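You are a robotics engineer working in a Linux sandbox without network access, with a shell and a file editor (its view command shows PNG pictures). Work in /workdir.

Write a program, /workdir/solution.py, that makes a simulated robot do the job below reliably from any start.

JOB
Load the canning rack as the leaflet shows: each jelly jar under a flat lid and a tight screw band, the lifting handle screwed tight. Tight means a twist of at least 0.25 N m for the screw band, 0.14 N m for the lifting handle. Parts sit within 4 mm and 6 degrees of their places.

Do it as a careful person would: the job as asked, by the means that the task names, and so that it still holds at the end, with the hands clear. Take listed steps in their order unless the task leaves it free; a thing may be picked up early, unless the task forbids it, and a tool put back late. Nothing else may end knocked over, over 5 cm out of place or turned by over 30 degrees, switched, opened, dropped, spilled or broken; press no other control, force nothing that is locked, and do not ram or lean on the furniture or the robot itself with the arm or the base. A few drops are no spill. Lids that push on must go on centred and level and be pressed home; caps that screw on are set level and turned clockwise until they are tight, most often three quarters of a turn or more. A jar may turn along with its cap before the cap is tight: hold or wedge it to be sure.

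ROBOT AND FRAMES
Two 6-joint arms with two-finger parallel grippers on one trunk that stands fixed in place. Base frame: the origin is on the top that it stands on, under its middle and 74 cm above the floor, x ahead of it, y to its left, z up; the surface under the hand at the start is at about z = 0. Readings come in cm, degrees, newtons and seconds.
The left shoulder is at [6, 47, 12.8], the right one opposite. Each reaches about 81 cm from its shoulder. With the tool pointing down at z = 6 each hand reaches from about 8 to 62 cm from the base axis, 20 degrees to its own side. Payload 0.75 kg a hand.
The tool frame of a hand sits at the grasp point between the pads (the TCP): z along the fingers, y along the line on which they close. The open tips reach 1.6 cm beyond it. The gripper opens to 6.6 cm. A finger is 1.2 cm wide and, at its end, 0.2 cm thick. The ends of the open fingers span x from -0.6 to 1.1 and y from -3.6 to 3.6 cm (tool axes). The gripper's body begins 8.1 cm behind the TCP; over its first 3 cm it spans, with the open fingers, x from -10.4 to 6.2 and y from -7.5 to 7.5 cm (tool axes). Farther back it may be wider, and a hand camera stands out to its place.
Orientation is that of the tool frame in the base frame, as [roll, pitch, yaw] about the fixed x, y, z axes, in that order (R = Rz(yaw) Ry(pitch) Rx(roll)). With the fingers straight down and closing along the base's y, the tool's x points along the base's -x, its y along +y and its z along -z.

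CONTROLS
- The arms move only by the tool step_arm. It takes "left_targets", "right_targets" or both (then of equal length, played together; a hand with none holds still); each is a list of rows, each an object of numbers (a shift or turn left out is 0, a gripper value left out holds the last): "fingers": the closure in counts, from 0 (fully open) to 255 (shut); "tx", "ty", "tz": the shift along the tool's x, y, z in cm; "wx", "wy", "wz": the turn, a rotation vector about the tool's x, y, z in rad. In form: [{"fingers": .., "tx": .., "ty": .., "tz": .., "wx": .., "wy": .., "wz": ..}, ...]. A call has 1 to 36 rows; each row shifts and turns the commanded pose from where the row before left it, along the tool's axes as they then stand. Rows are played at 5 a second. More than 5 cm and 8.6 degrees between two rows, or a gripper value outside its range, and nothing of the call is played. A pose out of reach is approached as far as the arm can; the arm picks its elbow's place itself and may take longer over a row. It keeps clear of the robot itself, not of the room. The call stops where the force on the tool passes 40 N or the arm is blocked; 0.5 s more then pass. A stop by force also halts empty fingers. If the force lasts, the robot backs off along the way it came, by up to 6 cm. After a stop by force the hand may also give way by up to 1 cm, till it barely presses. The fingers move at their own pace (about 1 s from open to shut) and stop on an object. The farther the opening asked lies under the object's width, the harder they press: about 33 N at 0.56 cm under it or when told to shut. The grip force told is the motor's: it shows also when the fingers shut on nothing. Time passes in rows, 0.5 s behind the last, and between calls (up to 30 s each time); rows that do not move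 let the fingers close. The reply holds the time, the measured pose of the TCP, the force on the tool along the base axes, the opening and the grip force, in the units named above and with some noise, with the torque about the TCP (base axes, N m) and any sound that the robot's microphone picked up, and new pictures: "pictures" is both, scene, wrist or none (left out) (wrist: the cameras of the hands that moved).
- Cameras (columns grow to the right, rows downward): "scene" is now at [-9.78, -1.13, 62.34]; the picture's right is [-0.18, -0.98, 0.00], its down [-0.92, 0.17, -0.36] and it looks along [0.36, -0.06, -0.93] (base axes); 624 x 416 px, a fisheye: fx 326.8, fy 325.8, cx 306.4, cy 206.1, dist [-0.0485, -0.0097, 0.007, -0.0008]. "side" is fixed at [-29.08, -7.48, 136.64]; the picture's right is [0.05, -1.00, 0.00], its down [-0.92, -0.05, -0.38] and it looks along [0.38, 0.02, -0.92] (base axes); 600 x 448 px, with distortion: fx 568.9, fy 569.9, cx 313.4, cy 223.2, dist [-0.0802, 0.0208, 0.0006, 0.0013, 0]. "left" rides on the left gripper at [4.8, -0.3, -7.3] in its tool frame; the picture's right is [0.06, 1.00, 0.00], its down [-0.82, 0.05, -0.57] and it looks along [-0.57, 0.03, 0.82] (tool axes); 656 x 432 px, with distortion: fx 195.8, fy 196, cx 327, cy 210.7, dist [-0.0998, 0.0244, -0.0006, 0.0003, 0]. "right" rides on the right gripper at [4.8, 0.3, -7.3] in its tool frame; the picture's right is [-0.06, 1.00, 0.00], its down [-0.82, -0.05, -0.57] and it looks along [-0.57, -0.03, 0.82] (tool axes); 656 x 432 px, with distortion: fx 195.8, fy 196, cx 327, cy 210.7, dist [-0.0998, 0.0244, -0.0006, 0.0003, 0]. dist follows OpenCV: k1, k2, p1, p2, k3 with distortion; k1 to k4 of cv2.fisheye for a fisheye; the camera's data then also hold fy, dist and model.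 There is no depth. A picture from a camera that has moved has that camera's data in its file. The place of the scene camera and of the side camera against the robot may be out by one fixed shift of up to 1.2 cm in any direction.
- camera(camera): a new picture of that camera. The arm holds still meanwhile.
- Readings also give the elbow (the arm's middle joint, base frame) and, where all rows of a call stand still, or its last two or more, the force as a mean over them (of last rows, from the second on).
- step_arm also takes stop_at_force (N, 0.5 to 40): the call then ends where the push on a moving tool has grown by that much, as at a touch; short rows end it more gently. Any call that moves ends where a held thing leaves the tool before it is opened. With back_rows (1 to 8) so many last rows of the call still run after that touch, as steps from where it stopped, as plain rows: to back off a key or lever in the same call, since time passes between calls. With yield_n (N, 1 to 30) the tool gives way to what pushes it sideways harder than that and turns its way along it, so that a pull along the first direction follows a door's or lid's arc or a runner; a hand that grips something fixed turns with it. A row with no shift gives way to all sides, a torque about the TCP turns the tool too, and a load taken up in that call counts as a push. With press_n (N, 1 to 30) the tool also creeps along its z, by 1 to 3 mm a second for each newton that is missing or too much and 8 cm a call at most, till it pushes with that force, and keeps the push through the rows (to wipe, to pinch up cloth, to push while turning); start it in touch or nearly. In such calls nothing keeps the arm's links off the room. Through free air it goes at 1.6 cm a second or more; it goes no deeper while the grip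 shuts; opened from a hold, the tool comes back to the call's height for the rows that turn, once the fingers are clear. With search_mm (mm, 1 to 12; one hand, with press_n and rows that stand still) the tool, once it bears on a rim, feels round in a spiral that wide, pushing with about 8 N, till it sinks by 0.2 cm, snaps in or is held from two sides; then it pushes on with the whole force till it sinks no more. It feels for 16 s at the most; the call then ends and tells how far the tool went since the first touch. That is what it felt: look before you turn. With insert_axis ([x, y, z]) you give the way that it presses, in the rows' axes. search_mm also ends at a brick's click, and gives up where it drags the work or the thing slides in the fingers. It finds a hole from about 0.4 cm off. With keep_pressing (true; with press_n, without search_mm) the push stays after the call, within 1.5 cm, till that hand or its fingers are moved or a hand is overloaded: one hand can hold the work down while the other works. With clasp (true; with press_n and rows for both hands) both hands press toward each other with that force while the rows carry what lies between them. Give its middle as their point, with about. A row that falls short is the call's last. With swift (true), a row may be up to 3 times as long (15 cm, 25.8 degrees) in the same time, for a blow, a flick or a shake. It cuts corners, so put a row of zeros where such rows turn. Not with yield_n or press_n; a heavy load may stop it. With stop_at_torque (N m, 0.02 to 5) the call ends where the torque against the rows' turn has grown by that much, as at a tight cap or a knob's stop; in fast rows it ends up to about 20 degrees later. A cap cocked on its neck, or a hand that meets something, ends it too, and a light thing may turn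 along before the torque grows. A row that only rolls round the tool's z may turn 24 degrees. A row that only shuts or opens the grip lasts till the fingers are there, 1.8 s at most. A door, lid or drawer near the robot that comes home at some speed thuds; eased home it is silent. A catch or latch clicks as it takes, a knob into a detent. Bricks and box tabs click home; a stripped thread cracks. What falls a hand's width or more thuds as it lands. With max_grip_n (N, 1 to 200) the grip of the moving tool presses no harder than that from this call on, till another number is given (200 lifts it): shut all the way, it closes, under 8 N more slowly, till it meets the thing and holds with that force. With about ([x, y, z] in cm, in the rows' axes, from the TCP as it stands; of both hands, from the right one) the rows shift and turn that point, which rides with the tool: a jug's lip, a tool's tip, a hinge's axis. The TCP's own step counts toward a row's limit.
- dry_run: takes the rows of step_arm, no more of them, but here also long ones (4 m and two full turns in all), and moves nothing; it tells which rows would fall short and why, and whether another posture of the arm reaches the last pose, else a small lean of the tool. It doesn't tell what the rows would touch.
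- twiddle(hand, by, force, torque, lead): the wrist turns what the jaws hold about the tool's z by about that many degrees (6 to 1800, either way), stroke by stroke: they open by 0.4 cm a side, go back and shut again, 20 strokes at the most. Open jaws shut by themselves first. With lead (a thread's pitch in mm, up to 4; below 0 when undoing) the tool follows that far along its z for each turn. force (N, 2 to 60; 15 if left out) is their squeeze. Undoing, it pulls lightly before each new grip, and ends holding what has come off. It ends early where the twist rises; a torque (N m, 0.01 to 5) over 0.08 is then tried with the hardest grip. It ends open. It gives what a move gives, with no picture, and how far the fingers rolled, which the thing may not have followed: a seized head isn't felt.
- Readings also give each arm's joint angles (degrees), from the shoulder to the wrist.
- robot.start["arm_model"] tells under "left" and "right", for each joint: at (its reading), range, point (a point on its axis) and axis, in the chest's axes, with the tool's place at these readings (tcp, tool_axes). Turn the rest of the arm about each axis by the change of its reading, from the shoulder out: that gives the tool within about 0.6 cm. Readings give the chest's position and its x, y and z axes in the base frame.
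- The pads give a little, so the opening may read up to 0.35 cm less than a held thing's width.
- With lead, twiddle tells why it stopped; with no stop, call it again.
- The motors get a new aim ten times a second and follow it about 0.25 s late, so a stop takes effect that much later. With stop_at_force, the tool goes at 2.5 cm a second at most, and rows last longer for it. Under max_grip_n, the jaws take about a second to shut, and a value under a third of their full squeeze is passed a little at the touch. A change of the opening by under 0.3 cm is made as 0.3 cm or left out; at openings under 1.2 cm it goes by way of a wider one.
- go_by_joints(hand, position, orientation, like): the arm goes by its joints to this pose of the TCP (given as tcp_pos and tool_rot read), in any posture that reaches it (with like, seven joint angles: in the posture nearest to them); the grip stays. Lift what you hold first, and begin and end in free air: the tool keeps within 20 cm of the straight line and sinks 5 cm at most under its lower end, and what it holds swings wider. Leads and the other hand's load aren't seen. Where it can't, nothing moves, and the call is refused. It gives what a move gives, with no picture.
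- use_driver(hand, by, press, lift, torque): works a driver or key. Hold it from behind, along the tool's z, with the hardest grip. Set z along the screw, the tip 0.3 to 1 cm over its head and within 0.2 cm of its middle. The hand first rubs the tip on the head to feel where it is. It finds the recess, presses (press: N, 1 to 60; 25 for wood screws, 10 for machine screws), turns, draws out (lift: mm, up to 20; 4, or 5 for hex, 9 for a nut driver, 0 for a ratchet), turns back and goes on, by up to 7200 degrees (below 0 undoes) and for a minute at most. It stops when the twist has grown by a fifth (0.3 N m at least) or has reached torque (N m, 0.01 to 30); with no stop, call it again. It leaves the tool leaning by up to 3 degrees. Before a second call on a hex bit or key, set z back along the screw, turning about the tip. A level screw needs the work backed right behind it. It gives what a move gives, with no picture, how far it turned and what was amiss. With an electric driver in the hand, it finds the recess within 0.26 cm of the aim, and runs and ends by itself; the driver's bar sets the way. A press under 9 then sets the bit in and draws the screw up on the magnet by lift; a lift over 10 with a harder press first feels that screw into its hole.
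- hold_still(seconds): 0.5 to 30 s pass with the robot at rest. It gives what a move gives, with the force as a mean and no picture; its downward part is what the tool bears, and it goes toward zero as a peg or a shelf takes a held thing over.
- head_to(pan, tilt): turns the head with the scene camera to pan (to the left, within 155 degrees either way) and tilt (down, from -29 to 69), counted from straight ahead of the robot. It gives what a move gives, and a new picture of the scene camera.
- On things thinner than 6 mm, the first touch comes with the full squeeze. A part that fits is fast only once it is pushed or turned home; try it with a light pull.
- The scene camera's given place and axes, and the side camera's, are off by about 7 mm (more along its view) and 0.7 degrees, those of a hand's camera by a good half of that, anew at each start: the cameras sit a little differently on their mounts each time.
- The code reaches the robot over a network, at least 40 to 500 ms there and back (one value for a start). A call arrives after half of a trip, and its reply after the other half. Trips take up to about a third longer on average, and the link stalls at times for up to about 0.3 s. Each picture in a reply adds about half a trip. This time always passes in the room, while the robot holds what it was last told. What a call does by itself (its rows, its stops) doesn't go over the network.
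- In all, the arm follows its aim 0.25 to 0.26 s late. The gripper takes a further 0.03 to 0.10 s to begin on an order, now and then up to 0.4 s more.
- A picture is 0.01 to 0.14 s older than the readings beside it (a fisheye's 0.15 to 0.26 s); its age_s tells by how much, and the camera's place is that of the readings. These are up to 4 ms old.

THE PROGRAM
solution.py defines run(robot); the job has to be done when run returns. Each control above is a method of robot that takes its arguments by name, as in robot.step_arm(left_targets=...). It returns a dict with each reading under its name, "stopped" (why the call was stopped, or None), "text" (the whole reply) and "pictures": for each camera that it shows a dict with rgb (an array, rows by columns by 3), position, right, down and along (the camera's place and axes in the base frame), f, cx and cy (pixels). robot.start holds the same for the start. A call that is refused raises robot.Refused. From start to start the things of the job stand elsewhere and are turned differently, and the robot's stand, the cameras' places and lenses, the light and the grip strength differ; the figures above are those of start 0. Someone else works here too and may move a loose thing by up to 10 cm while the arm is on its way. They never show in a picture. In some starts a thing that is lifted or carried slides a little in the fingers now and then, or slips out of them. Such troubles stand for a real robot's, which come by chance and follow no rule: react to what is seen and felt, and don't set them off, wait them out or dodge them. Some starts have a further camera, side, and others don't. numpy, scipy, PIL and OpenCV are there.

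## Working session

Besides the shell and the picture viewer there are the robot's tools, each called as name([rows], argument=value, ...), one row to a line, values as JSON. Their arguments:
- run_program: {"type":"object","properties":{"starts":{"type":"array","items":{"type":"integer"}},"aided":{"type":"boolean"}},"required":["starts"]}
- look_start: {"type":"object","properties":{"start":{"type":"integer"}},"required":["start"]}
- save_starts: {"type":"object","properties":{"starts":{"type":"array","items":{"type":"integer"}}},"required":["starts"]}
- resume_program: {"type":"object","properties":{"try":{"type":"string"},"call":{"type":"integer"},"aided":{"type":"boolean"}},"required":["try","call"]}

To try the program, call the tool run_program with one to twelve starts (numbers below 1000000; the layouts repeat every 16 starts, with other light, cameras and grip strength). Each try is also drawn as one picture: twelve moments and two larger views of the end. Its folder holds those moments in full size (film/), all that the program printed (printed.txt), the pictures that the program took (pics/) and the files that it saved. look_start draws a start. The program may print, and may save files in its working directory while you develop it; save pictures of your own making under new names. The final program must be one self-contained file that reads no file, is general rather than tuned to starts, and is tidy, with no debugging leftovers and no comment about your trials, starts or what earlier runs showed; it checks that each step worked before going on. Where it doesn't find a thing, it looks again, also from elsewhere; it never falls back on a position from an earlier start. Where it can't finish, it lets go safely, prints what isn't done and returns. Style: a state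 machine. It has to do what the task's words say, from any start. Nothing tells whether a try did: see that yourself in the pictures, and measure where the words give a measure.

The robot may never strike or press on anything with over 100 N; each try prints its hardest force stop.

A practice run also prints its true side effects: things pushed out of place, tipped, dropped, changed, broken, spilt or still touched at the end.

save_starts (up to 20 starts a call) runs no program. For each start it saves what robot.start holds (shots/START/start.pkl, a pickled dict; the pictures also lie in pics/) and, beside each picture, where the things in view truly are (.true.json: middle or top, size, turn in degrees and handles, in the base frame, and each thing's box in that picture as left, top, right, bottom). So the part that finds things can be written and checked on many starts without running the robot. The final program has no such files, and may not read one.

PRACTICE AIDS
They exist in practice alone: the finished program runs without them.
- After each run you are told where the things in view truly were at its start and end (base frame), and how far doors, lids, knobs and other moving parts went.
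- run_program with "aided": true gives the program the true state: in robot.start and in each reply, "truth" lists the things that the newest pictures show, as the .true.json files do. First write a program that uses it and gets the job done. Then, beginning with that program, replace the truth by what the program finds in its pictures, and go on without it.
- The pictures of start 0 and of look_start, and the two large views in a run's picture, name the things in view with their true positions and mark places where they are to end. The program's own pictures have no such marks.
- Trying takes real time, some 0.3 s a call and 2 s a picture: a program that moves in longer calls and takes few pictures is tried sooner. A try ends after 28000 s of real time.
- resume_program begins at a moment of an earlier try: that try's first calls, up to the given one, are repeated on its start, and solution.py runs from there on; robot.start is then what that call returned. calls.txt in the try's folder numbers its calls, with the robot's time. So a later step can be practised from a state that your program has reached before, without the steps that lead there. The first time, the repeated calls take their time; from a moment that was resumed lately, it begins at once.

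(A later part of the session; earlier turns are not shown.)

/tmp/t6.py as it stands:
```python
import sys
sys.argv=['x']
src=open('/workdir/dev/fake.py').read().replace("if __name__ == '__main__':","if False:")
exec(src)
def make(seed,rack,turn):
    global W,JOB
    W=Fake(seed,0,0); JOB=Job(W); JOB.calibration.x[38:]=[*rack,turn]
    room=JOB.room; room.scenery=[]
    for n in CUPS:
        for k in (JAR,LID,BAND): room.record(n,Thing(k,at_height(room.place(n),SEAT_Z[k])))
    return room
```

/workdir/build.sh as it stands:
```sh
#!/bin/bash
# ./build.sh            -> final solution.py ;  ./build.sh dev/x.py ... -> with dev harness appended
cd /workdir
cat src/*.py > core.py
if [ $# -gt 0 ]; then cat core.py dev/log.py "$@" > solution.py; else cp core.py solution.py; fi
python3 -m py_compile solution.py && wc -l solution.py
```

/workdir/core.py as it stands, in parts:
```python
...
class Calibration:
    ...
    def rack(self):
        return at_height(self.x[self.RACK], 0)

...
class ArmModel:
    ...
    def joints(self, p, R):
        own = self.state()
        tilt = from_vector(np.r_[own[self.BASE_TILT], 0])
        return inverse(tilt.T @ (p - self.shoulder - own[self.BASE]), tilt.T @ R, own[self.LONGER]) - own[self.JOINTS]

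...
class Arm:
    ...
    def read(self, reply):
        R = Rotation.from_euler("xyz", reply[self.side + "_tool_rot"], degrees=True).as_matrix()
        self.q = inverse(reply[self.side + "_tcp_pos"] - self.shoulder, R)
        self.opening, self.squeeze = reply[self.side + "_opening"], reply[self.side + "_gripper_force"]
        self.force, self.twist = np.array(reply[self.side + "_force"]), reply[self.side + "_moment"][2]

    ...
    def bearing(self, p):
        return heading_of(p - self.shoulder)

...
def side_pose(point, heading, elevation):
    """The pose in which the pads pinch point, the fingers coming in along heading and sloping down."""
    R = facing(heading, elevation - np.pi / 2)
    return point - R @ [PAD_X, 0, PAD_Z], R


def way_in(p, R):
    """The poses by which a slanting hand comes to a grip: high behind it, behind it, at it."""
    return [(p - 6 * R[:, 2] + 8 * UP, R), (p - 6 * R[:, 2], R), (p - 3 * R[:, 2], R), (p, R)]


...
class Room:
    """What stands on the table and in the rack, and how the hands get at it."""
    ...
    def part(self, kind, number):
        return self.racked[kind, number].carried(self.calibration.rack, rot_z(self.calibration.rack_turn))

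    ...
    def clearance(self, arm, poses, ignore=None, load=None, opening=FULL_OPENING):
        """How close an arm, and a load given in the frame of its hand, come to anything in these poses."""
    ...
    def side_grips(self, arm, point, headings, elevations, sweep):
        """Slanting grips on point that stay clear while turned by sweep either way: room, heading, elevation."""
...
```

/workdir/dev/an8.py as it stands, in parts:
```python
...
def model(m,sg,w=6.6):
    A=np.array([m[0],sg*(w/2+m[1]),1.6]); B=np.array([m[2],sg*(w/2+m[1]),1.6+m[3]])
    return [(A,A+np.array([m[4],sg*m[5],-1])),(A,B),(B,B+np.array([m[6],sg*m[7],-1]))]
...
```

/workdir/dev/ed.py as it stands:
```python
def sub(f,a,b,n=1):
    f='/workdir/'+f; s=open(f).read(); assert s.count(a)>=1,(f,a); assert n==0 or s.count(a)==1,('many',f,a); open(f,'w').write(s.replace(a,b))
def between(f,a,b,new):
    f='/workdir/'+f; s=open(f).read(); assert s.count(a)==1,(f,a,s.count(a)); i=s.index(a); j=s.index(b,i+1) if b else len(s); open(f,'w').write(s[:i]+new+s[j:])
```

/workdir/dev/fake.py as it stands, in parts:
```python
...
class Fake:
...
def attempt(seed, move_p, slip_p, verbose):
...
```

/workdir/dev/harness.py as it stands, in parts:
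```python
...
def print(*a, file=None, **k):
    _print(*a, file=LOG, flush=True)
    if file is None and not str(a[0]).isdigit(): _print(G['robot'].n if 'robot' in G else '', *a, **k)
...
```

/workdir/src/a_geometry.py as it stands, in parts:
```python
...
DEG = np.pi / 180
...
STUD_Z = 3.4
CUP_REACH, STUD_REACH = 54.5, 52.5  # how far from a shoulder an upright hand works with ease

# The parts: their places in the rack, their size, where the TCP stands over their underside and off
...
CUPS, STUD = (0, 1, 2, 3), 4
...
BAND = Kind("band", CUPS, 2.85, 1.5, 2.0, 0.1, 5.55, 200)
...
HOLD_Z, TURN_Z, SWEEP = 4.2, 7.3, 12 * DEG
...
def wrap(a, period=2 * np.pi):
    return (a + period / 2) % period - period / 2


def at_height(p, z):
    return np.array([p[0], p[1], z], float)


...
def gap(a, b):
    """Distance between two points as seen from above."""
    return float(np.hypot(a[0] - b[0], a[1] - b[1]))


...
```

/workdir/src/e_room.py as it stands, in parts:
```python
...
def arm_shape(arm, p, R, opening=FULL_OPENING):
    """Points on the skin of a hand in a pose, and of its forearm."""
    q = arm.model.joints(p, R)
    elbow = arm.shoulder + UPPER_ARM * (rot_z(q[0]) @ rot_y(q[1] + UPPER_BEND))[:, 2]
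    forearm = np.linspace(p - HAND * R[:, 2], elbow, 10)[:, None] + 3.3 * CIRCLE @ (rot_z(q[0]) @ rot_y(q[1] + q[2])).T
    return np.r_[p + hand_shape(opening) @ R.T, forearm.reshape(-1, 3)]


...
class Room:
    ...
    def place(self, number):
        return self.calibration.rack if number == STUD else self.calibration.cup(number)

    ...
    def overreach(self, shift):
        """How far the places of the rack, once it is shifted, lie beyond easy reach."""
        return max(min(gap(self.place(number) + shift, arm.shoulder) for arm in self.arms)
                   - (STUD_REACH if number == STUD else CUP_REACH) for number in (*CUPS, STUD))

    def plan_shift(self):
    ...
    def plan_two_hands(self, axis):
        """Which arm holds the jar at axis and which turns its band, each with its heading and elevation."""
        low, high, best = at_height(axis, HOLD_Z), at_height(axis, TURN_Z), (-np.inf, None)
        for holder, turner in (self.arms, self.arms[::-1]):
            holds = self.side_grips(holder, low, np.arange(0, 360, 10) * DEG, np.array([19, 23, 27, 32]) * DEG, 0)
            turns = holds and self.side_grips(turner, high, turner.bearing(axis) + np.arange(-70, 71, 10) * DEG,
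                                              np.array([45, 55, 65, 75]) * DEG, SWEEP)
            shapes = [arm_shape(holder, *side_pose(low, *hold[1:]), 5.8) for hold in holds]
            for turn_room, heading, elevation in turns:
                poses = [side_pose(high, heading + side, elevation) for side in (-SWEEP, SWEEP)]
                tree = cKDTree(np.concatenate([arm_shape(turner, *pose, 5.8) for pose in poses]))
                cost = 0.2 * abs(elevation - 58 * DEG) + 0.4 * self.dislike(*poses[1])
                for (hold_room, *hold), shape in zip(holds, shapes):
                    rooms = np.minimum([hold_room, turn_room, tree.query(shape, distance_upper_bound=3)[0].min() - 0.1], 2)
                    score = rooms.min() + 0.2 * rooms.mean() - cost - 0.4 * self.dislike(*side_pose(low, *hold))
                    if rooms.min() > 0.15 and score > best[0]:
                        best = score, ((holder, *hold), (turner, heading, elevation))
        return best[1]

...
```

```bash
cd /workdir; cat > /tmp/t9.py <<'E'
exec(open('/tmp/t6.py').read())
for x,y in ((36,10),(40,10),(36,13),(40,13)):
    room=make(1,(x,y),0); arm=room.arms[1]; axis=room.part(BAND,0).p; high=at_height(axis,TURN_Z)
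    print(x,y,round(gap(axis,arm.shoulder),1), round(arm.bearing(axis)/DEG))
    for e in (30,35,38,41,45,50):
        out=[]
        for d in (-10,0,10):
            h=arm.bearing(axis)+d*DEG
            poses=[side_pose(high,h-SWEEP,e*DEG)]+way_in(*side_pose(high,h+SWEEP,e*DEG))
            Q=np.array([arm.model.joints(*p) for p in poses])/DEG
            out.append('q2min %.0f q4 %.0f..%.0f |q3| %.0f room %.1f'%(Q[:,2].min(),Q[:,4].min(),Q[:,4].max(),abs(Q[:,3]).max(),room.clearance(arm,poses,high)))
        print('   ',e,' | '.join(out))
E
time python3 /tmp/t9.py
```

```text
36 10 70.7 61
    30 q2min 63 q4 3..28 |q3| 64 room -0.9 | q2min 68 q4 16..22 |q3| 75 room -1.0 | q2min 63 q4 7..35 |q3| 72 room -1.5
    35 q2min 58 q4 12..31 |q3| 49 room -0.0 | q2min 63 q4 20..30 |q3| 46 room -0.6 | q2min 58 q4 15..40 |q3| 55 room -0.6
    38 q2min 55 q4 18..35 |q3| 41 room -0.0 | q2min 60 q4 24..35 |q3| 35 room -0.1 | q2min 55 q4 21..44 |q3| 46 room -0.1
    41 q2min 51 q4 24..39 |q3| 35 room 0.5 | q2min 56 q4 28..41 |q3| 27 room 0.5 | q2min 51 q4 26..49 |q3| 39 room 0.5
    45 q2min 44 q4 32..46 |q3| 28 room 0.7 | q2min 50 q4 36..49 |q3| 20 room 0.7 | q2min 44 q4 34..56 |q3| 31 room 0.7
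    50 q2min 33 q4 43..58 |q3| 21 room 0.9 | q2min 39 q4 46..61 |q3| 14 room 0.9 | q2min 29 q4 45..69 |q3| 23 room 0.9
40 10 72.7 58
    30 q2min 53 q4 6..30 |q3| 57 room -0.9 | q2min 59 q4 17..24 |q3| 65 room -0.9 | q2min 53 q4 10..36 |q3| 66 room -1.5
    35 q2min 47 q4 15..35 |q3| 43 room -0.0 | q2min 54 q4 22..32 |q3| 40 room -0.6 | q2min 47 q4 20..42 |q3| 50 room -0.6
    38 q2min 43 q4 21..39 |q3| 36 room -0.0 | q2min 50 q4 26..38 |q3| 31 room -0.1 | q2min 43 q4 25..47 |q3| 42 room -0.1
    41 q2min 37 q4 27..44 |q3| 30 room 0.5 | q2min 45 q4 32..44 |q3| 24 room 0.5 | q2min 37 q4 31..53 |q3| 35 room 0.5
    45 q2min 26 q4 36..53 |q3| 24 room 0.7 | q2min 36 q4 39..54 |q3| 18 room 0.7 | q2min 26 q4 40..63 |q3| 28 room 0.7
    50 q2min 11 q4 47..67 |q3| 19 room 0.9 | q2min 11 q4 50..74 |q3| 13 room 0.9 | q2min 11 q4 55..77 |q3| 21 room 0.9
36 13 73.3 62
    30 q2min 50 q4 6..31 |q3| 55 room -0.9 | q2min 56 q4 17..25 |q3| 62 room -1.2 | q2min 50 q4 12..37 |q3| 65 room -1.5
    35 q2min 44 q4 16..36 |q3| 41 room -0.0 | q2min 51 q4 23..33 |q3| 39 room -0.6 | q2min 44 q4 21..43 |q3| 49 room -0.6
    38 q2min 39 q4 22..41 |q3| 35 room 0.0 | q2min 46 q4 27..39 |q3| 30 room -0.1 | q2min 39 q4 27..48 |q3| 41 room -0.1
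    41 q2min 32 q4 28..46 |q3| 29 room 0.5 | q2min 41 q4 33..46 |q3| 23 room 0.5 | q2min 32 q4 33..54 |q3| 34 room 0.5
    45 q2min 11 q4 37..59 |q3| 22 room 0.7 | q2min 30 q4 41..56 |q3| 18 room 0.7 | q2min 11 q4 43..66 |q3| 27 room 0.7
    50 q2min 11 q4 49..73 |q3| 19 room 0.9 | q2min 11 q4 52..74 |q3| 13 room 0.9 | q2min 11 q4 60..76 |q3| 21 room 0.9
40 13 75.3 59
    30 q2min 37 q4 9..35 |q3| 47 room -0.9 | q2min 46 q4 19..28 |q3| 53 room -0.9 | q2min 37 q4 17..39 |q3| 59 room -1.5
    35 q2min 25 q4 19..43 |q3| 34 room -0.1 | q2min 37 q4 25..37 |q3| 34 room -0.6 | q2min 25 q4 27..47 |q3| 44 room -0.6
    38 q2min 11 q4 26..52 |q3| 28 room -0.0 | q2min 30 q4 31..44 |q3| 26 room -0.1 | q2min 11 q4 34..54 |q3| 37 room -0.1
    41 q2min 11 q4 32..55 |q3| 25 room 0.5 | q2min 14 q4 37..51 |q3| 21 room 0.5 | q2min 11 q4 42..65 |q3| 31 room 0.5
    45 q2min 11 q4 42..62 |q3| 22 room 0.7 | q2min 11 q4 46..68 |q3| 16 room 0.8 | q2min 11 q4 54..71 |q3| 25 room 0.7
    50 q2min 11 q4 57..72 |q3| 19 room 0.9 | q2min 11 q4 61..73 |q3| 11 room 0.9 | q2min 11 q4 60..76 |q3| 19 room 0.9
real	0m0.614s
user	0m0.766s
sys	0m0.040s
```

```bash
cd /workdir; cat > /tmp/e1.py <<'E'
exec(open('/workdir/dev/ed.py').read())
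sub('src/e_room.py','np.array([45, 55, 65, 75]) * DEG, SWEEP)','np.array([41, 45, 55, 65, 75]) * DEG, SWEEP)')
sub('src/e_room.py','''        return max(min(gap(self.place(number) + shift, arm.shoulder) for arm in self.arms)
                   - (STUD_REACH if number == STUD else CUP_REACH) for number in (*CUPS, STUD))
''','''        gaps = np.array([[gap(self.place(number) + shift, arm.shoulder) for arm in self.arms] for number in (*CUPS, STUD)])
        return max(gaps[:STUD].min(axis=1).max() - CUP_REACH, gaps[STUD].min() - STUD_REACH, gaps.max() - SLANT_REACH)
''')
sub('src/a_geometry.py','''CUP_REACH, STUD_REACH = 54.5, 52.5  # how far from a shoulder an upright hand works with ease
''','''CUP_REACH, STUD_REACH, SLANT_REACH = 54.5, 52.5, 71.5  # how far from its shoulder an upright or a slanting hand works
''')
E
python3 /tmp/e1.py; ./build.sh; cat > /tmp/t10.py <<'E'
exec(open('/tmp/t6.py').read())
def report(room):
    s=''
    for n in CUPS:
        axis=room.part(BAND,n).p; plan=room.plan_two_hands(axis)
        if plan is None: s+=' | NONE'; continue
        (holder,*hold),(turner,h,e)=plan
        low,high=at_height(axis,HOLD_Z),at_height(axis,TURN_Z)
        hs=cKDTree(arm_shape(holder,*side_pose(low,*hold),5.5))
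        d=lambda poses,o:min(hs.query(arm_shape(turner,*p,o))[0].min() for p in poses)
        ends=[side_pose(high,h+x,e) for x in (-SWEEP,0,SWEEP)]
        w=way_in(*ends[2])+way_in(*ends[0]); w+=[(ends[k][0]-t*ends[k][1][:,2],ends[k][1]) for k in (0,2) for t in (1,2,4.5)]
        s+=' | e%d/%d d%4d  %.1f %.1f %.1f'%(round(e/DEG),round(hold[1]/DEG),round(wrap(h-hold[0])/DEG),d(ends,5.5),d(ends,6.6),d(w,6.6))
    return s
for n in range(16):
    w=Fake(n,0,0); room=make(n,w.rack[:2],w.turn); room.scenery=w.scenery; print('%2d'%n,report(room),flush=True)
for x,y in ((38,0),(42,0),(42,5),(38,11),(36,13)): print(x,y,report(make(1,(x,y),0)),flush=True)
E
time python3 /tmp/t10.py
```

```text
2274 solution.py
 0  | e55/19 d-178  0.9 0.8 0.8 | e55/19 d-179  0.9 0.9 0.9 | e55/19 d 179  0.9 0.9 0.9 | e55/19 d 178  0.9 0.8 0.8
 1  | e45/19 d-178  0.8 0.7 0.7 | e55/19 d 179  0.9 0.8 0.8 | e55/19 d-179  0.9 0.8 0.8 | e55/19 d 180  0.9 0.9 0.9
 2  | e55/19 d-175  0.8 0.7 0.7 | e55/19 d-176  0.8 0.7 0.7 | e55/19 d 179  0.9 0.9 0.9 | e55/19 d 177  0.8 0.7 0.7
 3  | e55/19 d-177  0.9 0.8 0.8 | e55/19 d 180  0.9 0.9 0.9 | e55/19 d-177  0.9 0.8 0.8 | e55/19 d-178  0.9 0.8 0.8
 4  | e55/19 d-178  0.9 0.8 0.8 | e55/19 d-180  0.9 0.9 0.9 | e55/23 d-179  0.8 0.6 0.6 | e45/19 d 178  0.8 0.7 0.7
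 5  | e45/19 d 179  0.8 0.7 0.7 | e55/19 d 176  0.8 0.7 0.7 | e55/19 d-179  0.9 0.8 0.8 | e55/19 d-178  0.9 0.8 0.8
 6  | e45/19 d-177  0.7 0.6 0.6 | e55/19 d-179  0.9 0.8 0.8 | e55/19 d 176  0.8 0.7 0.7 | e65/19 d 175  0.8 0.6 0.6
 7  | e55/19 d-178  0.9 0.8 0.8 | e55/19 d-179  0.9 0.9 0.9 | e55/19 d 179  0.9 0.9 0.9 | e55/19 d 178  0.9 0.8 0.8
 8  | e55/19 d 176  0.8 0.7 0.7 | e55/19 d-176  0.8 0.7 0.7 | e55/19 d-176  0.8 0.7 0.7 | e55/19 d-177  0.8 0.7 0.7
 9  | e55/19 d 178  0.9 0.8 0.8 | e55/19 d 175  0.8 0.7 0.7 | e55/19 d-178  0.9 0.8 0.8 | e55/19 d-177  0.9 0.8 0.8
10  | e45/19 d 174  0.7 0.6 0.6 | e55/19 d-179  0.9 0.8 0.8 | e55/19 d 178  0.9 0.8 0.8 | e55/19 d 177  0.8 0.7 0.7
11  | e55/19 d 180  0.9 0.9 0.9 | e55/19 d 179  0.9 0.8 0.8 | e55/19 d 177  0.9 0.8 0.8 | e65/19 d 175  0.8 0.7 0.7
12  | e55/19 d 180  0.9 0.9 0.9 | e55/19 d-180  0.9 0.9 0.9 | e55/19 d-176  0.8 0.7 0.7 | e55/19 d-178  0.9 0.8 0.8
13  | e55/19 d 180  0.9 0.9 0.9 | e55/19 d 178  0.9 0.8 0.8 | e55/23 d 179  0.7 0.6 0.6 | e55/19 d 177  0.8 0.7 0.7
14  | e55/19 d-179  0.9 0.8 0.8 | e55/19 d 179  0.9 0.9 0.9 | e55/19 d-179  0.9 0.8 0.8 | e55/19 d 180  0.9 0.9 0.9
15  | e55/19 d-176  0.8 0.7 0.7 | e55/19 d-178  0.9 0.8 0.8 | e55/19 d-179  0.9 0.8 0.8 | e55/23 d-180  0.8 0.7 0.7
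38 0  | e55/19 d-175  0.8 0.7 0.7 | e55/19 d-178  0.9 0.8 0.8 | e55/19 d 178  0.9 0.8 0.8 | e55/19 d 175  0.8 0.7 0.7
42 0  | e55/19 d-178  0.9 0.8 0.8 | e55/19 d 179  0.9 0.8 0.8 | e55/19 d-179  0.9 0.8 0.8 | e55/19 d 178  0.9 0.8 0.8
42 5  | e45/19 d-176  0.7 0.6 0.6 | e55/19 d-179  0.9 0.8 0.8 | e55/19 d-176  0.8 0.7 0.7 | e55/19 d-179  0.9 0.8 0.8
38 11  | e41/19 d 180  0.8 0.7 0.7 | e45/19 d 176  0.7 0.6 0.6 | e55/19 d-176  0.8 0.7 0.7 | e55/19 d-178  0.9 0.8 0.8
36 13  | NONE | e45/19 d 179  0.8 0.7 0.7 | e55/19 d-177  0.8 0.7 0.7 | e55/19 d-178  0.9 0.8 0.8
real	1m14.492s
user	1m14.076s
sys	0m0.066s
```

```bash
cd /workdir; (python3 dev/fake.py 0 16 > /tmp/f0.txt; python3 dev/fake.py 1000 1008 > /tmp/f1.txt) & (python3 dev/fake.py 2000 2016 > /tmp/f2.txt;  python3 dev/fake.py 1008 1016 > /tmp/f3.txt) ; wait; cat /tmp/f0.txt /tmp/f1.txt /tmp/f3.txt /tmp/f2.txt | cut -c1-220
```

```text
0 L0 OK calls 895 rows 4409 cpu 17 {'relay': 3, 'survey': 2, 'search': 0, 'recover': 0, 'examine': 1, 'fetch_anyhow': 1, 'draw_rack': 0} [28.8  0. ]
1 L1 OK calls 956 rows 4418 cpu 18 {'relay': 6, 'survey': 2, 'search': 0, 'recover': 0, 'examine': 1, 'fetch_anyhow': 1, 'draw_rack': 0} [35.1 10.6]
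2 L2 OK calls 897 rows 4191 cpu 16 {'relay': 3, 'survey': 2, 'search': 0, 'recover': 0, 'examine': 1, 'fetch_anyhow': 1, 'draw_rack': 0} [31.6 -8.4]
3 L3 OK calls 915 rows 4474 cpu 17 {'relay': 4, 'survey': 2, 'search': 0, 'recover': 0, 'examine': 1, 'fetch_anyhow': 1, 'draw_rack': 0} [30.6  1.9]
4 L4 OK calls 944 rows 4301 cpu 17 {'relay': 5, 'survey': 2, 'search': 0, 'recover': 0, 'examine': 1, 'fetch_anyhow': 1, 'draw_rack': 0} [ 34.2 -10.3]
5 L5 OK calls 955 rows 4480 cpu 18 {'relay': 6, 'survey': 2, 'search': 0, 'recover': 0, 'examine': 1, 'fetch_anyhow': 1, 'draw_rack': 0} [26.2 10.5]
6 L6 OK calls 939 rows 4556 cpu 18 {'relay': 5, 'survey': 2, 'search': 0, 'recover': 0, 'examine': 1, 'fetch_anyhow': 1, 'draw_rack': 0} [31.4  8.5]
       1 HIT tighten_band 2 ('arms', array([26.8, 12.7,  8.4]))
       1 HIT tighten_band 1 ('arms', array([26.8, 12.7,  8.4]))
7 L7 OK calls 899 rows 4567 cpu 17 {'relay': 3, 'survey': 2, 'search': 0, 'recover': 0, 'examine': 1, 'fetch_anyhow': 1, 'draw_rack': 0} [28.8  0. ]
8 L8 OK calls 959 rows 4355 cpu 17 {'relay': 6, 'survey': 2, 'search': 0, 'recover': 0, 'examine': 1, 'fetch_anyhow': 1, 'draw_rack': 0} [28.8 10. ]
9 L9 OK calls 947 rows 4297 cpu 16 {'relay': 6, 'survey': 2, 'search': 0, 'recover': 0, 'examine': 1, 'fetch_anyhow': 1, 'draw_rack': 0} [27.4 10.6]
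10 L10 OK calls 1000 rows 4664 cpu 18 {'relay': 8, 'survey': 2, 'search': 0, 'recover': 0, 'examine': 1, 'fetch_anyhow': 1, 'draw_rack': 0} [31.9 11.1]
11 L11 OK calls 894 rows 4163 cpu 16 {'relay': 3, 'survey': 2, 'search': 0, 'recover': 0, 'examine': 1, 'fetch_anyhow': 1, 'draw_rack': 0} [28.4 -5.4]
12 L12 OK calls 895 rows 4156 cpu 15 {'relay': 3, 'survey': 2, 'search': 0, 'recover': 0, 'examine': 1, 'fetch_anyhow': 1, 'draw_rack': 0} [25.9 -8.9]
13 L13 OK calls 851 rows 4134 cpu 15 {'relay': 1, 'survey': 2, 'search': 0, 'recover': 0, 'examine': 1, 'fetch_anyhow': 1, 'draw_rack': 0} [29.4 -5.5]
14 L14 OK calls 897 rows 4421 cpu 16 {'relay': 3, 'survey': 2, 'search': 0, 'recover': 0, 'examine': 1, 'fetch_anyhow': 1, 'draw_rack': 0} [30.3  0.5]
15 L15 OK calls 921 rows 4531 cpu 16 {'relay': 4, 'survey': 2, 'search': 0, 'recover': 0, 'examine': 1, 'fetch_anyhow': 1, 'draw_rack': 0} [28.8  5. ]
1000 L8 OK calls 975 rows 4561 cpu 16 {'relay': 7, 'survey': 2, 'search': 0, 'recover': 0, 'examine': 1, 'fetch_anyhow': 1, 'draw_rack': 0} [27.6 10.8]
1001 L9 OK calls 933 rows 4361 cpu 16 {'relay': 5, 'survey': 2, 'search': 0, 'recover': 0, 'examine': 1, 'fetch_anyhow': 1, 'draw_rack': 0} [26.31  9.26]
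1002 L10 FAILED calls 870 rows 4452 cpu 22 {'relay': 7, 'survey': 19, 'search': 0, 'recover': 16, 'examine': 0, 'fetch_anyhow': 0, 'draw_rack': 1} [36.76 10.47]
       17 tighten_band: there is no way to hold the jar and its band
       1 Not done: bands: 0 not in place, 1 not tight.
       1 Not done: handles: 1 not in place, 1 not tight.
1003 L11 OK calls 879 rows 4459 cpu 15 {'relay': 2, 'survey': 2, 'search': 0, 'recover': 0, 'examine': 1, 'fetch_anyhow': 1, 'draw_rack': 0} [24.8   0.48]
1004 L12 OK calls 901 rows 4231 cpu 15 {'relay': 3, 'survey': 2, 'search': 0, 'recover': 0, 'examine': 1, 'fetch_anyhow': 1, 'draw_rack': 0} [31.02 -6.22]
1005 L13 OK calls 874 rows 4505 cpu 15 {'relay': 2, 'survey': 2, 'search': 0, 'recover': 0, 'examine': 1, 'fetch_anyhow': 1, 'draw_rack': 0} [26.57  0.31]
1006 L14 OK calls 872 rows 4385 cpu 14 {'relay': 2, 'survey': 2, 'search': 0, 'recover': 0, 'examine': 1, 'fetch_anyhow': 1, 'draw_rack': 0} [26.03 -1.33]
1007 L15 OK calls 925 rows 4503 cpu 15 {'relay': 4, 'survey': 2, 'search': 0, 'recover': 0, 'examine': 1, 'fetch_anyhow': 1, 'draw_rack': 0} [25.27  5.75]
1008 L0 OK calls 901 rows 4473 cpu 16 {'relay': 3, 'survey': 2, 'search': 0, 'recover': 0, 'examine': 1, 'fetch_anyhow': 1, 'draw_rack': 0} [26.59 -0.2 ]
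1009 L1 OK calls 955 rows 4446 cpu 16 {'relay': 6, 'survey': 2, 'search': 0, 'recover': 0, 'examine': 1, 'fetch_anyhow': 1, 'draw_rack': 0} [32.09 11.31]
1010 L2 OK calls 926 rows 4605 cpu 16 {'relay': 4, 'survey': 2, 'search': 0, 'recover': 0, 'examine': 1, 'fetch_anyhow': 1, 'draw_rack': 0} [30.46 -2.6 ]
1011 L3 OK calls 918 rows 4519 cpu 15 {'relay': 4, 'survey': 2, 'search': 0, 'recover': 0, 'examine': 1, 'fetch_anyhow': 1, 'draw_rack': 0} [29.92  1.16]
1012 L4 OK calls 893 rows 4124 cpu 14 {'relay': 3, 'survey': 2, 'search': 0, 'recover': 0, 'examine': 1, 'fetch_anyhow': 1, 'draw_rack': 0} [34.89 -9.4 ]
1013 L5 OK calls 1027 rows 4987 cpu 19 {'relay': 7, 'survey': 2, 'search': 0, 'recover': 0, 'examine': 2, 'fetch_anyhow': 2, 'draw_rack': 0} [31.13 11.08]
1014 L6 OK calls 1016 rows 4790 cpu 19 {'relay': 8, 'survey': 3, 'search': 0, 'recover': 0, 'examine': 1, 'fetch_anyhow': 1, 'draw_rack': 1} [34.67 11.56]
1015 L7 OK calls 959 rows 4460 cpu 16 {'relay': 6, 'survey': 2, 'search': 0, 'recover': 0, 'examine': 1, 'fetch_anyhow': 1, 'draw_rack': 0} [29.45  7.03]
2000 L0 OK calls 939 rows 4584 cpu 18 {'relay': 5, 'survey': 2, 'search': 0, 'recover': 0, 'examine': 1, 'fetch_anyhow': 1, 'draw_rack': 0} [32.25  2.86]
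2001 L1 OK calls 981 rows 4499 cpu 18 {'relay': 6, 'survey': 3, 'search': 0, 'recover': 0, 'examine': 1, 'fetch_anyhow': 1, 'draw_rack': 1} [36.67 10.28]
2002 L2 OK calls 947 rows 4325 cpu 18 {'relay': 4, 'survey': 3, 'search': 0, 'recover': 0, 'examine': 1, 'fetch_anyhow': 1, 'draw_rack': 1} [35.   -8.22]
2003 L3 FAILED calls 862 rows 4530 cpu 23 {'relay': 7, 'survey': 18, 'search': 0, 'recover': 15, 'examine': 0, 'fetch_anyhow': 0, 'draw_rack': 1} [36.24  8.59]
       16 tighten_band: there is no way to hold the jar and its band
       1 Not done: bands: 0 not in place, 1 not tight.
       1 Not done: handles: 1 not in place, 1 not tight.
2004 L4 OK calls 945 rows 4296 cpu 17 {'relay': 4, 'survey': 3, 'search': 0, 'recover': 0, 'examine': 1, 'fetch_anyhow': 1, 'draw_rack': 1} [36.82 -9.97]
2005 L5 FAILED calls 3597 rows 18633 cpu 53 {'relay': 5, 'survey': 22, 'search': 20, 'recover': 20, 'examine': 0, 'fetch_anyhow': 0, 'draw_rack': 0} [31.52  9.24]
       20 choose: no handle is to be seen
       1 HIT tighten_band 2 ('arms', array([35.2, 13.8,  8.7]))
       1 HIT tighten_band 2 ('arms', array([35.4, 14. ,  8.4]))
       1 HIT tighten_band 1 ('arms', array([35.4, 14. ,  8.4]))
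       1 Not done: handles: 1 not in place, 1 not tight.
2006 L6 OK calls 936 rows 4583 cpu 18 {'relay': 5, 'survey': 2, 'search': 0, 'recover': 0, 'examine': 1, 'fetch_anyhow': 1, 'draw_rack': 0} [32.5   8.01]
2007 L7 OK calls 901 rows 4508 cpu 17 {'relay': 3, 'survey': 2, 'search': 0, 'recover': 0, 'examine': 1, 'fetch_anyhow': 1, 'draw_rack': 0} [34.48 -2.3 ]
2008 L8 OK calls 958 rows 4477 cpu 17 {'relay': 6, 'survey': 2, 'search': 0, 'recover': 0, 'examine': 1, 'fetch_anyhow': 1, 'draw_rack': 0} [34.96 11.95]
2009 L9 OK calls 996 rows 4551 cpu 17 {'relay': 8, 'survey': 2, 'search': 0, 'recover': 0, 'examine': 1, 'fetch_anyhow': 1, 'draw_rack': 0} [30.85 12.14]
2010 L10 OK calls 1001 rows 4652 cpu 18 {'relay': 8, 'survey': 2, 'search': 0, 'recover': 0, 'examine': 1, 'fetch_anyhow': 1, 'draw_rack': 0} [32.34  9.02]
2011 L11 OK calls 896 rows 4383 cpu 15 {'relay': 3, 'survey': 2, 'search': 0, 'recover': 0, 'examine': 1, 'fetch_anyhow': 1, 'draw_rack': 0} [26.97  0.91]
       2 HIT tighten_band 3 ('arms', array([22.2, -3.5,  8.4]))
       1 HIT tighten_band 5 ('arms', array([20.5, -1.5, 19.2]))
       1 HIT tighten_band 1 ('arms', array([20.8, -1.9, 13. ]))
       1 HIT tighten_band 2 ('arms', array([21.8, -3.1,  9.5]))
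       1 HIT tighten_band 2 ('arms', array([21.9, -3.2,  9.1]))
       1 HIT tighten_band 2 ('arms', array([22.1, -3.5,  8.4]))
2012 L12 OK calls 917 rows 4276 cpu 15 {'relay': 4, 'survey': 2, 'search': 0, 'recover': 0, 'examine': 1, 'fetch_anyhow': 1, 'draw_rack': 0} [ 30.03 -10.57]
2013 L13 OK calls 912 rows 4430 cpu 15 {'relay': 3, 'survey': 3, 'search': 0, 'recover': 0, 'examine': 1, 'fetch_anyhow': 1, 'draw_rack': 1} [34.71 -3.29]
2014 L14 OK calls 994 rows 4586 cpu 17 {'relay': 7, 'survey': 3, 'search': 0, 'recover': 0, 'examine': 1, 'fetch_anyhow': 1, 'draw_rack': 1} [34.09  8.44]
2015 L15 OK calls 957 rows 4680 cpu 17 {'relay': 5, 'survey': 3, 'search': 0, 'recover': 0, 'examine': 1, 'fetch_anyhow': 1, 'draw_rack': 1} [34.16  3.35]
```

```bash
cd /workdir; cat > /tmp/t11.py <<'E'
import sys
seed=int(sys.argv[1])
exec(open('/tmp/t6.py').read())
_p=Room.plan_two_hands
def plan2(room,axis):
    plan=_p(room,axis); low,high=at_height(axis,HOLD_Z),at_height(axis,TURN_Z)
    if plan is None:
        print('NONE',axis,[round(gap(axis,a.shoulder),1) for a in room.arms],file=sys.stderr)
        for holder,turner in (room.arms,room.arms[::-1]):
            holds=room.side_grips(holder, low, np.arange(0, 360, 10) * DEG, np.array([19, 23, 27, 32]) * DEG, 0)
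            turns=room.side_grips(turner, high, turner.bearing(axis) + np.arange(-70, 71, 10) * DEG,np.array([41,45, 55, 65, 75]) * DEG, SWEEP)
            print(holder.side,'holds',[(round(r,1),round(h/DEG),round(e/DEG)) for r,h,e in holds],'\n turns',[(round(r,1),round(h/DEG),round(e/DEG)) for r,h,e in turns],file=sys.stderr)
        print([ (t.kind.name,t.p,t.axis) for t in room.things],file=sys.stderr)
        raise SystemExit
    (holder,*hold),(turner,h,e)=plan
    hs=cKDTree(arm_shape(holder,*side_pose(low,*hold),5.5))
    d=lambda poses,o:min(hs.query(arm_shape(turner,*p,o))[0].min() for p in poses)
    ends=[side_pose(high,h+x,e) for x in (-SWEEP,0,SWEEP)]
    w=way_in(*ends[2])+way_in(*ends[0]); w+=[(ends[k][0]-t*ends[k][1][:,2],ends[k][1]) for k in (0,2) for t in (1,2,4.5)]
    print(axis,holder.side,'e%d/%d h%d d%4d  %.1f %.1f %.1f'%(round(e/DEG),round(hold[1]/DEG),round(hold[0]/DEG),round(wrap(h-hold[0])/DEG),d(ends,5.5),d(ends,6.6),d(w,6.6)),[ (t.kind.name,t.p,t.axis) for t in room.things],file=sys.stderr)
    return plan
Room.plan_two_hands=plan2
attempt(seed,0,0,False)
E
(python3 /tmp/t11.py 6; python3 /tmp/t11.py 1002) > /tmp/o1.txt 2>&1 & (python3 /tmp/t11.py 2003; python3 /tmp/t11.py 2011) > /tmp/o2.txt 2>&1; wait; cat /tmp/o1.txt /tmp/o2.txt | cut -c1-700
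```

```text
[36.1  13.07  6.26] left e55/19 h270 d 153  0.6 0.3 0.3 [('handle', array([16.63, 28.35,  1.5 ]), array([ 0.84, -0.54,  0.  ]))]
[26.8  13.1   6.26] left e55/19 h330 d 101  0.5 0.2 0.2 [('handle', array([16.63, 28.35,  1.5 ]), array([ 0.84, -0.54,  0.  ]))]
[26.83  3.84  6.26] right e55/19 h50 d 176  0.8 0.7 0.7 [('handle', array([16.63, 28.35,  1.5 ]), array([ 0.84, -0.54,  0.  ]))]
[36.04  3.93  6.26] right e65/19 h90 d 175  0.8 0.6 0.6 [('handle', array([16.63, 28.35,  1.5 ]), array([ 0.84, -0.54,  0.  ]))]
6 L6 OK calls 939 rows 4556 cpu 17 {'relay': 5, 'survey': 2, 'search': 0, 'recover': 0, 'examine': 1, 'fetch_anyhow': 1, 'draw_rack': 0} [31.4  8.5]
       1 HIT tighten_band 2 ('arms', array([26.8, 12.7,  8.4]))
       1 HIT tighten_band 1 ('arms', array([26.8, 12.7,  8.4]))
NONE [42.26 13.84  6.26] [49.1, 70.8]
left holds [] 
 turns [(0.4, 49, 41), (0.7, 49, 45), (0.4, 59, 41), (0.7, 59, 45), (0.4, 69, 41), (0.8, 69, 45)]
right holds [] 
 turns [(1.6, -112, 65), (1.6, -112, 75), (0.8, -102, 55), (1.3, -102, 65), (1.5, -102, 75), (0.8, -92, 55), (1.2, -92, 65), (1.5, -92, 75), (0.4, -82, 45), (1.1, -82, 55), (1.3, -82, 65), (1.5, -82, 75), (0.7, -72, 41), (0.8, -72, 45), (1.1, -72, 55), (1.2, -72, 65), (1.5, -72, 75), (1.0, -62, 55), (1.2, -62, 65), (1.5, -62, 75), (1.2, -52, 55), (1.6, -52, 65), (1.8, -52, 75), (1.5, -42, 55), (1.8, -42, 65), (1.7, -42, 75), (1.8, -32, 55), (1.7, -32, 65), (1.7, -32, 75), (1.6, -22, 55), (1.6, -22, 65), (1.6, -22, 75), (0.4, -12, 41), (1.1, -12, 45), (1.2, -12, 55), (1.3, -12, 65), (1.5, -12, 75), (0.4, -2, 41), (0.7, -2, 45), (1.0, -2, 55), (1.2, -2, 65), (1.5, -2, 75), (0.4, 8, 41), (0.7, 
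[('handle', array([19.71, 14.47,  1.5 ]), array([-0.77, -0.63,  0.  ]))]
[38.23 14.68  6.26] left e45/19 h250 d-178  0.8 0.7 0.7 [('handle', array([21.06, 32.19,  1.5 ]), array([-0.97,  0.23,  0.  ]))]
[29.91 10.53  6.26] right e65/19 h40 d-167  0.6 0.4 0.4 [('handle', array([21.06, 32.19,  1.5 ]), array([-0.97,  0.23,  0.  ]))]
[34.22  2.34  6.26] right e55/19 h120 d-178  0.9 0.8 0.8 [('handle', array([21.06, 32.19,  1.5 ]), array([-0.97,  0.23,  0.  ]))]
NONE [42.34  6.57  6.26] [54.4, 64.7]
left holds [] 
 turns [(0.5, 16, 41), (0.7, 16, 45), (0.5, 26, 41), (1.0, 26, 45), (1.2, 26, 55), (0.5, 36, 41), (1.2, 36, 45), (1.6, 36, 55), (0.5, 46, 41), (1.2, 46, 45), (1.7, 46, 55), (0.5, 56, 41), (1.0, 56, 45), (1.3, 56, 55), (0.5, 66, 41), (0.7, 66, 45), (1.2, 66, 55), (0.5, 76, 41), (0.7, 76, 45), (0.9, 76, 55), (0.6, 86, 41), (0.7, 86, 45)]
right holds [] 
 turns [(0.4, -118, 45), (0.9, -118, 55), (1.2, -118, 65), (0.5, -108, 41), (0.7, -108, 45), (1.0, -108, 55), (1.2, -108, 65), (1.5, -108, 75), (0.5, -98, 41), (0.7, -98, 45), (1.2, -98, 55), (1.6, -98, 65), (1.8, -98, 75), (0.5, -88, 41), (1.0, -88, 45), (1.6, -88, 55), (1.7, -88, 65), (1.6, -88, 75), (0.5, -78, 41), (1.2, -78, 45), (1.7, -78, 55), (1.7, -78, 65), (1.7, -78, 75), (1.4, -68, 55), (1.4, -68, 65), (1.5, -68, 75), (1.0, -58, 55), (1.2, -58, 65), (1.4, -58, 75), (0.7, -48, 45), (0.9, -48, 55), (1.2, -48, 65), (1.5, -48, 75), (1.1, -38, 55), (1.2, -38, 65), (1.5, -38, 75), (0.9, -28, 55), (1.2, -28, 65), (1.5, -28, 75), (0.5, -18, 41), (0.7, -18, 45), (1.0, -18, 55), (1.2, -18, 6
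[('handle', array([21.06, 32.19,  1.5 ]), array([-0.97,  0.23,  0.  ]))]
[31.69  5.39  6.26] left e55/19 h280 d-176  0.8 0.7 0.7 [('handle', array([ 20.87, -13.43,   1.5 ]), array([-0.98,  0.22,  0.  ]))]
[22.36  5.59  6.26] left e55/19 h260 d-177  0.9 0.8 0.8 [('handle', array([ 20.87, -13.43,   1.5 ]), array([-0.98,  0.22,  0.  ]))]
[22.29 -3.66  6.26] right e65/23 h20 d -82  0.4 0.3 0.1 [('handle', array([ 20.87, -13.43,   1.5 ]), array([-0.98,  0.22,  0.  ]))]
[31.69 -3.78  6.26] right e55/19 h80 d 177  0.8 0.7 0.7 [('handle', array([ 20.87, -13.43,   1.5 ]), array([-0.98,  0.22,  0.  ]))]
2011 L11 OK calls 896 rows 4383 cpu 15 {'relay': 3, 'survey': 2, 'search': 0, 'recover': 0, 'examine': 1, 'fetch_anyhow': 1, 'draw_rack': 0} [26.97  0.91]
       2 HIT tighten_band 3 ('arms', array([22.2, -3.5,  8.4]))
       1 HIT tighten_band 5 ('arms', array([20.5, -1.5, 19.2]))
       1 HIT tighten_band 1 ('arms', array([20.8, -1.9, 13. ]))
       1 HIT tighten_band 2 ('arms', array([21.8, -3.1,  9.5]))
       1 HIT tighten_band 2 ('arms', array([21.9, -3.2,  9.1]))
       1 HIT tighten_band 2 ('arms', array([22.1, -3.5,  8.4]))
```

```bash
cd /workdir; cat > /tmp/t12.py <<'E'
exec(open('/tmp/t6.py').read())
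def info(w,rack):
    room=make(0,rack,w.turn); room.scenery=w.scenery
    tall=[c for c in w.scenery if c[3]>1]
    d=[min(gap(room.place(n),c)-c[2] for c in tall) for n in CUPS]
    ok=''.join('-' if room.plan_two_hands(room.part(BAND,n).p) is None else '+' for n in (0,3))
    return np.round(d,1),ok
for n in range(16):
    w=Fake(n,0,0); L=[t for t in w.T if t['name']=='leaflet'][0]
    print(n,w.rack[:2],'leaflet',L['centre'],L['yaw'],*[info(w,w.rack[:2]+[dx,0]) for dx in (0,3,6)],flush=True)
E
time python3 /tmp/t12.py
```

```text
0 [28.8  0. ] leaflet [59.4, 3.3, 13.3] -84.0 (array([15.8, 24.9, 25.9, 16.7]), '++') (array([12.8, 21.9, 22.9, 13.8]), '++') (array([ 9.8, 19. , 19.9, 10.8]), '++')
1 [35.1 10.6] leaflet [62.8, 6.1, 13.3] -103.0 (array([14.9, 23.7, 21.2, 12.4]), '++') (array([12. , 20.8, 18.3,  9.5]), '++') (array([ 9.1, 17.9, 15.4,  6.5]), '--')
2 [31.6 -8.4] leaflet [59.1, -22.4, 13.3] -94.0 (array([14.1, 23.3, 22.8, 13.6]), '++') (array([11.1, 20.3, 19.8, 10.7]), '++') (array([ 8.1, 17.3, 16.8,  7.7]), '++')
3 [30.6  1.9] leaflet [60.9, 4.0, 13.3] -99.0 (array([17. , 25.6, 22.3, 13.7]), '++') (array([14.1, 22.6, 19.3, 10.7]), '++') (array([11.1, 19.7, 16.4,  7.8]), '+-')
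4 [ 34.2 -10.3] leaflet [63.1, -17.2, 13.3] -96.0 (array([15.4, 24.6, 23.6, 14.5]), '++') (array([12.4, 21.6, 20.6, 11.5]), '++') (array([ 9.5, 18.6, 17.6,  8.5]), '++')
5 [26.2 10.5] leaflet [53.3, 13.2, 13.3] -81.0 (array([12.4, 21.5, 22.2, 13. ]), '++') (array([ 9.4, 18.6, 19.2, 10. ]), '++') (array([ 6.4, 15.6, 16.2,  7.1]), '++')
6 [31.4  8.5] leaflet [56.7, 14.5, 13.3] -88.0 (array([10.8, 20. , 20.3, 11.1]), '++') (array([ 7.8, 17. , 17.3,  8.2]), '++') (array([ 4.8, 14. , 14.3,  5.2]), '--')
7 [28.8  0. ] leaflet [58.8, -10.9, 13.3] -80.0 (array([12.4, 21.4, 23. , 14. ]), '++') (array([ 9.4, 18.5, 20.1, 11. ]), '++') (array([ 6.5, 15.5, 17.1,  8.1]), '++')
8 [28.8 10. ] leaflet [56.5, 8.8, 13.3] -91.0 (array([13.3, 22.4, 22.3, 13.1]), '++') (array([10.3, 19.4, 19.3, 10.1]), '++') (array([ 7.3, 16.5, 16.3,  7.1]), '++')
9 [27.4 10.6] leaflet [62.6, 9.3, 13.3] -81.0 (array([19.6, 28.7, 29.7, 20.5]), '++') (array([16.6, 25.7, 26.7, 17.6]), '++') (array([13.7, 22.8, 23.8, 14.6]), '++')
10 [31.9 11.1] leaflet [63.4, 10.6, 13.3] -70.0 (array([13.6, 22.1, 25.4, 16.8]), '++') (array([10.7, 19.3, 22.6, 14. ]), '++') (array([ 7.9, 16.5, 19.8, 11.2]), '-+')
11 [28.4 -5.4] leaflet [60.9, 3.1, 13.3] -107.0 (array([15.6, 24.4, 21.8, 12.9]), '++') (array([12.7, 21.5, 18.9, 10.1]), '++') (array([ 9.9, 18.7, 16. ,  7.2]), '++')
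12 [25.9 -8.9] leaflet [56.7, -6.8, 13.3] -84.0 (array([15.6, 24.7, 26.2, 17.1]), '++') (array([12.7, 21.8, 23.2, 14.1]), '++') (array([ 9.7, 18.8, 20.2, 11.1]), '++')
13 [29.4 -5.5] leaflet [62.5, -14.7, 13.3] -82.0 (array([16.9, 26.1, 26.2, 17. ]), '++') (array([13.9, 23.1, 23.3, 14.1]), '++') (array([10.9, 20.1, 20.3, 11.1]), '++')
14 [30.3  0.5] leaflet [61.5, 3.6, 13.3] -95.0 (array([16.9, 26. , 24.9, 15.8]), '++') (array([13.9, 23. , 21.9, 12.8]), '++') (array([10.9, 20. , 18.9,  9.8]), '++')
15 [28.8  5. ] leaflet [57.3, 5.7, 13.3] -96.0 (array([14.2, 23.4, 22.4, 13.3]), '++') (array([11.3, 20.4, 19.4, 10.3]), '++') (array([ 8.3, 17.4, 16.5,  7.3]), '++')
real	0m54.869s
user	0m54.840s
sys	0m0.103s
```

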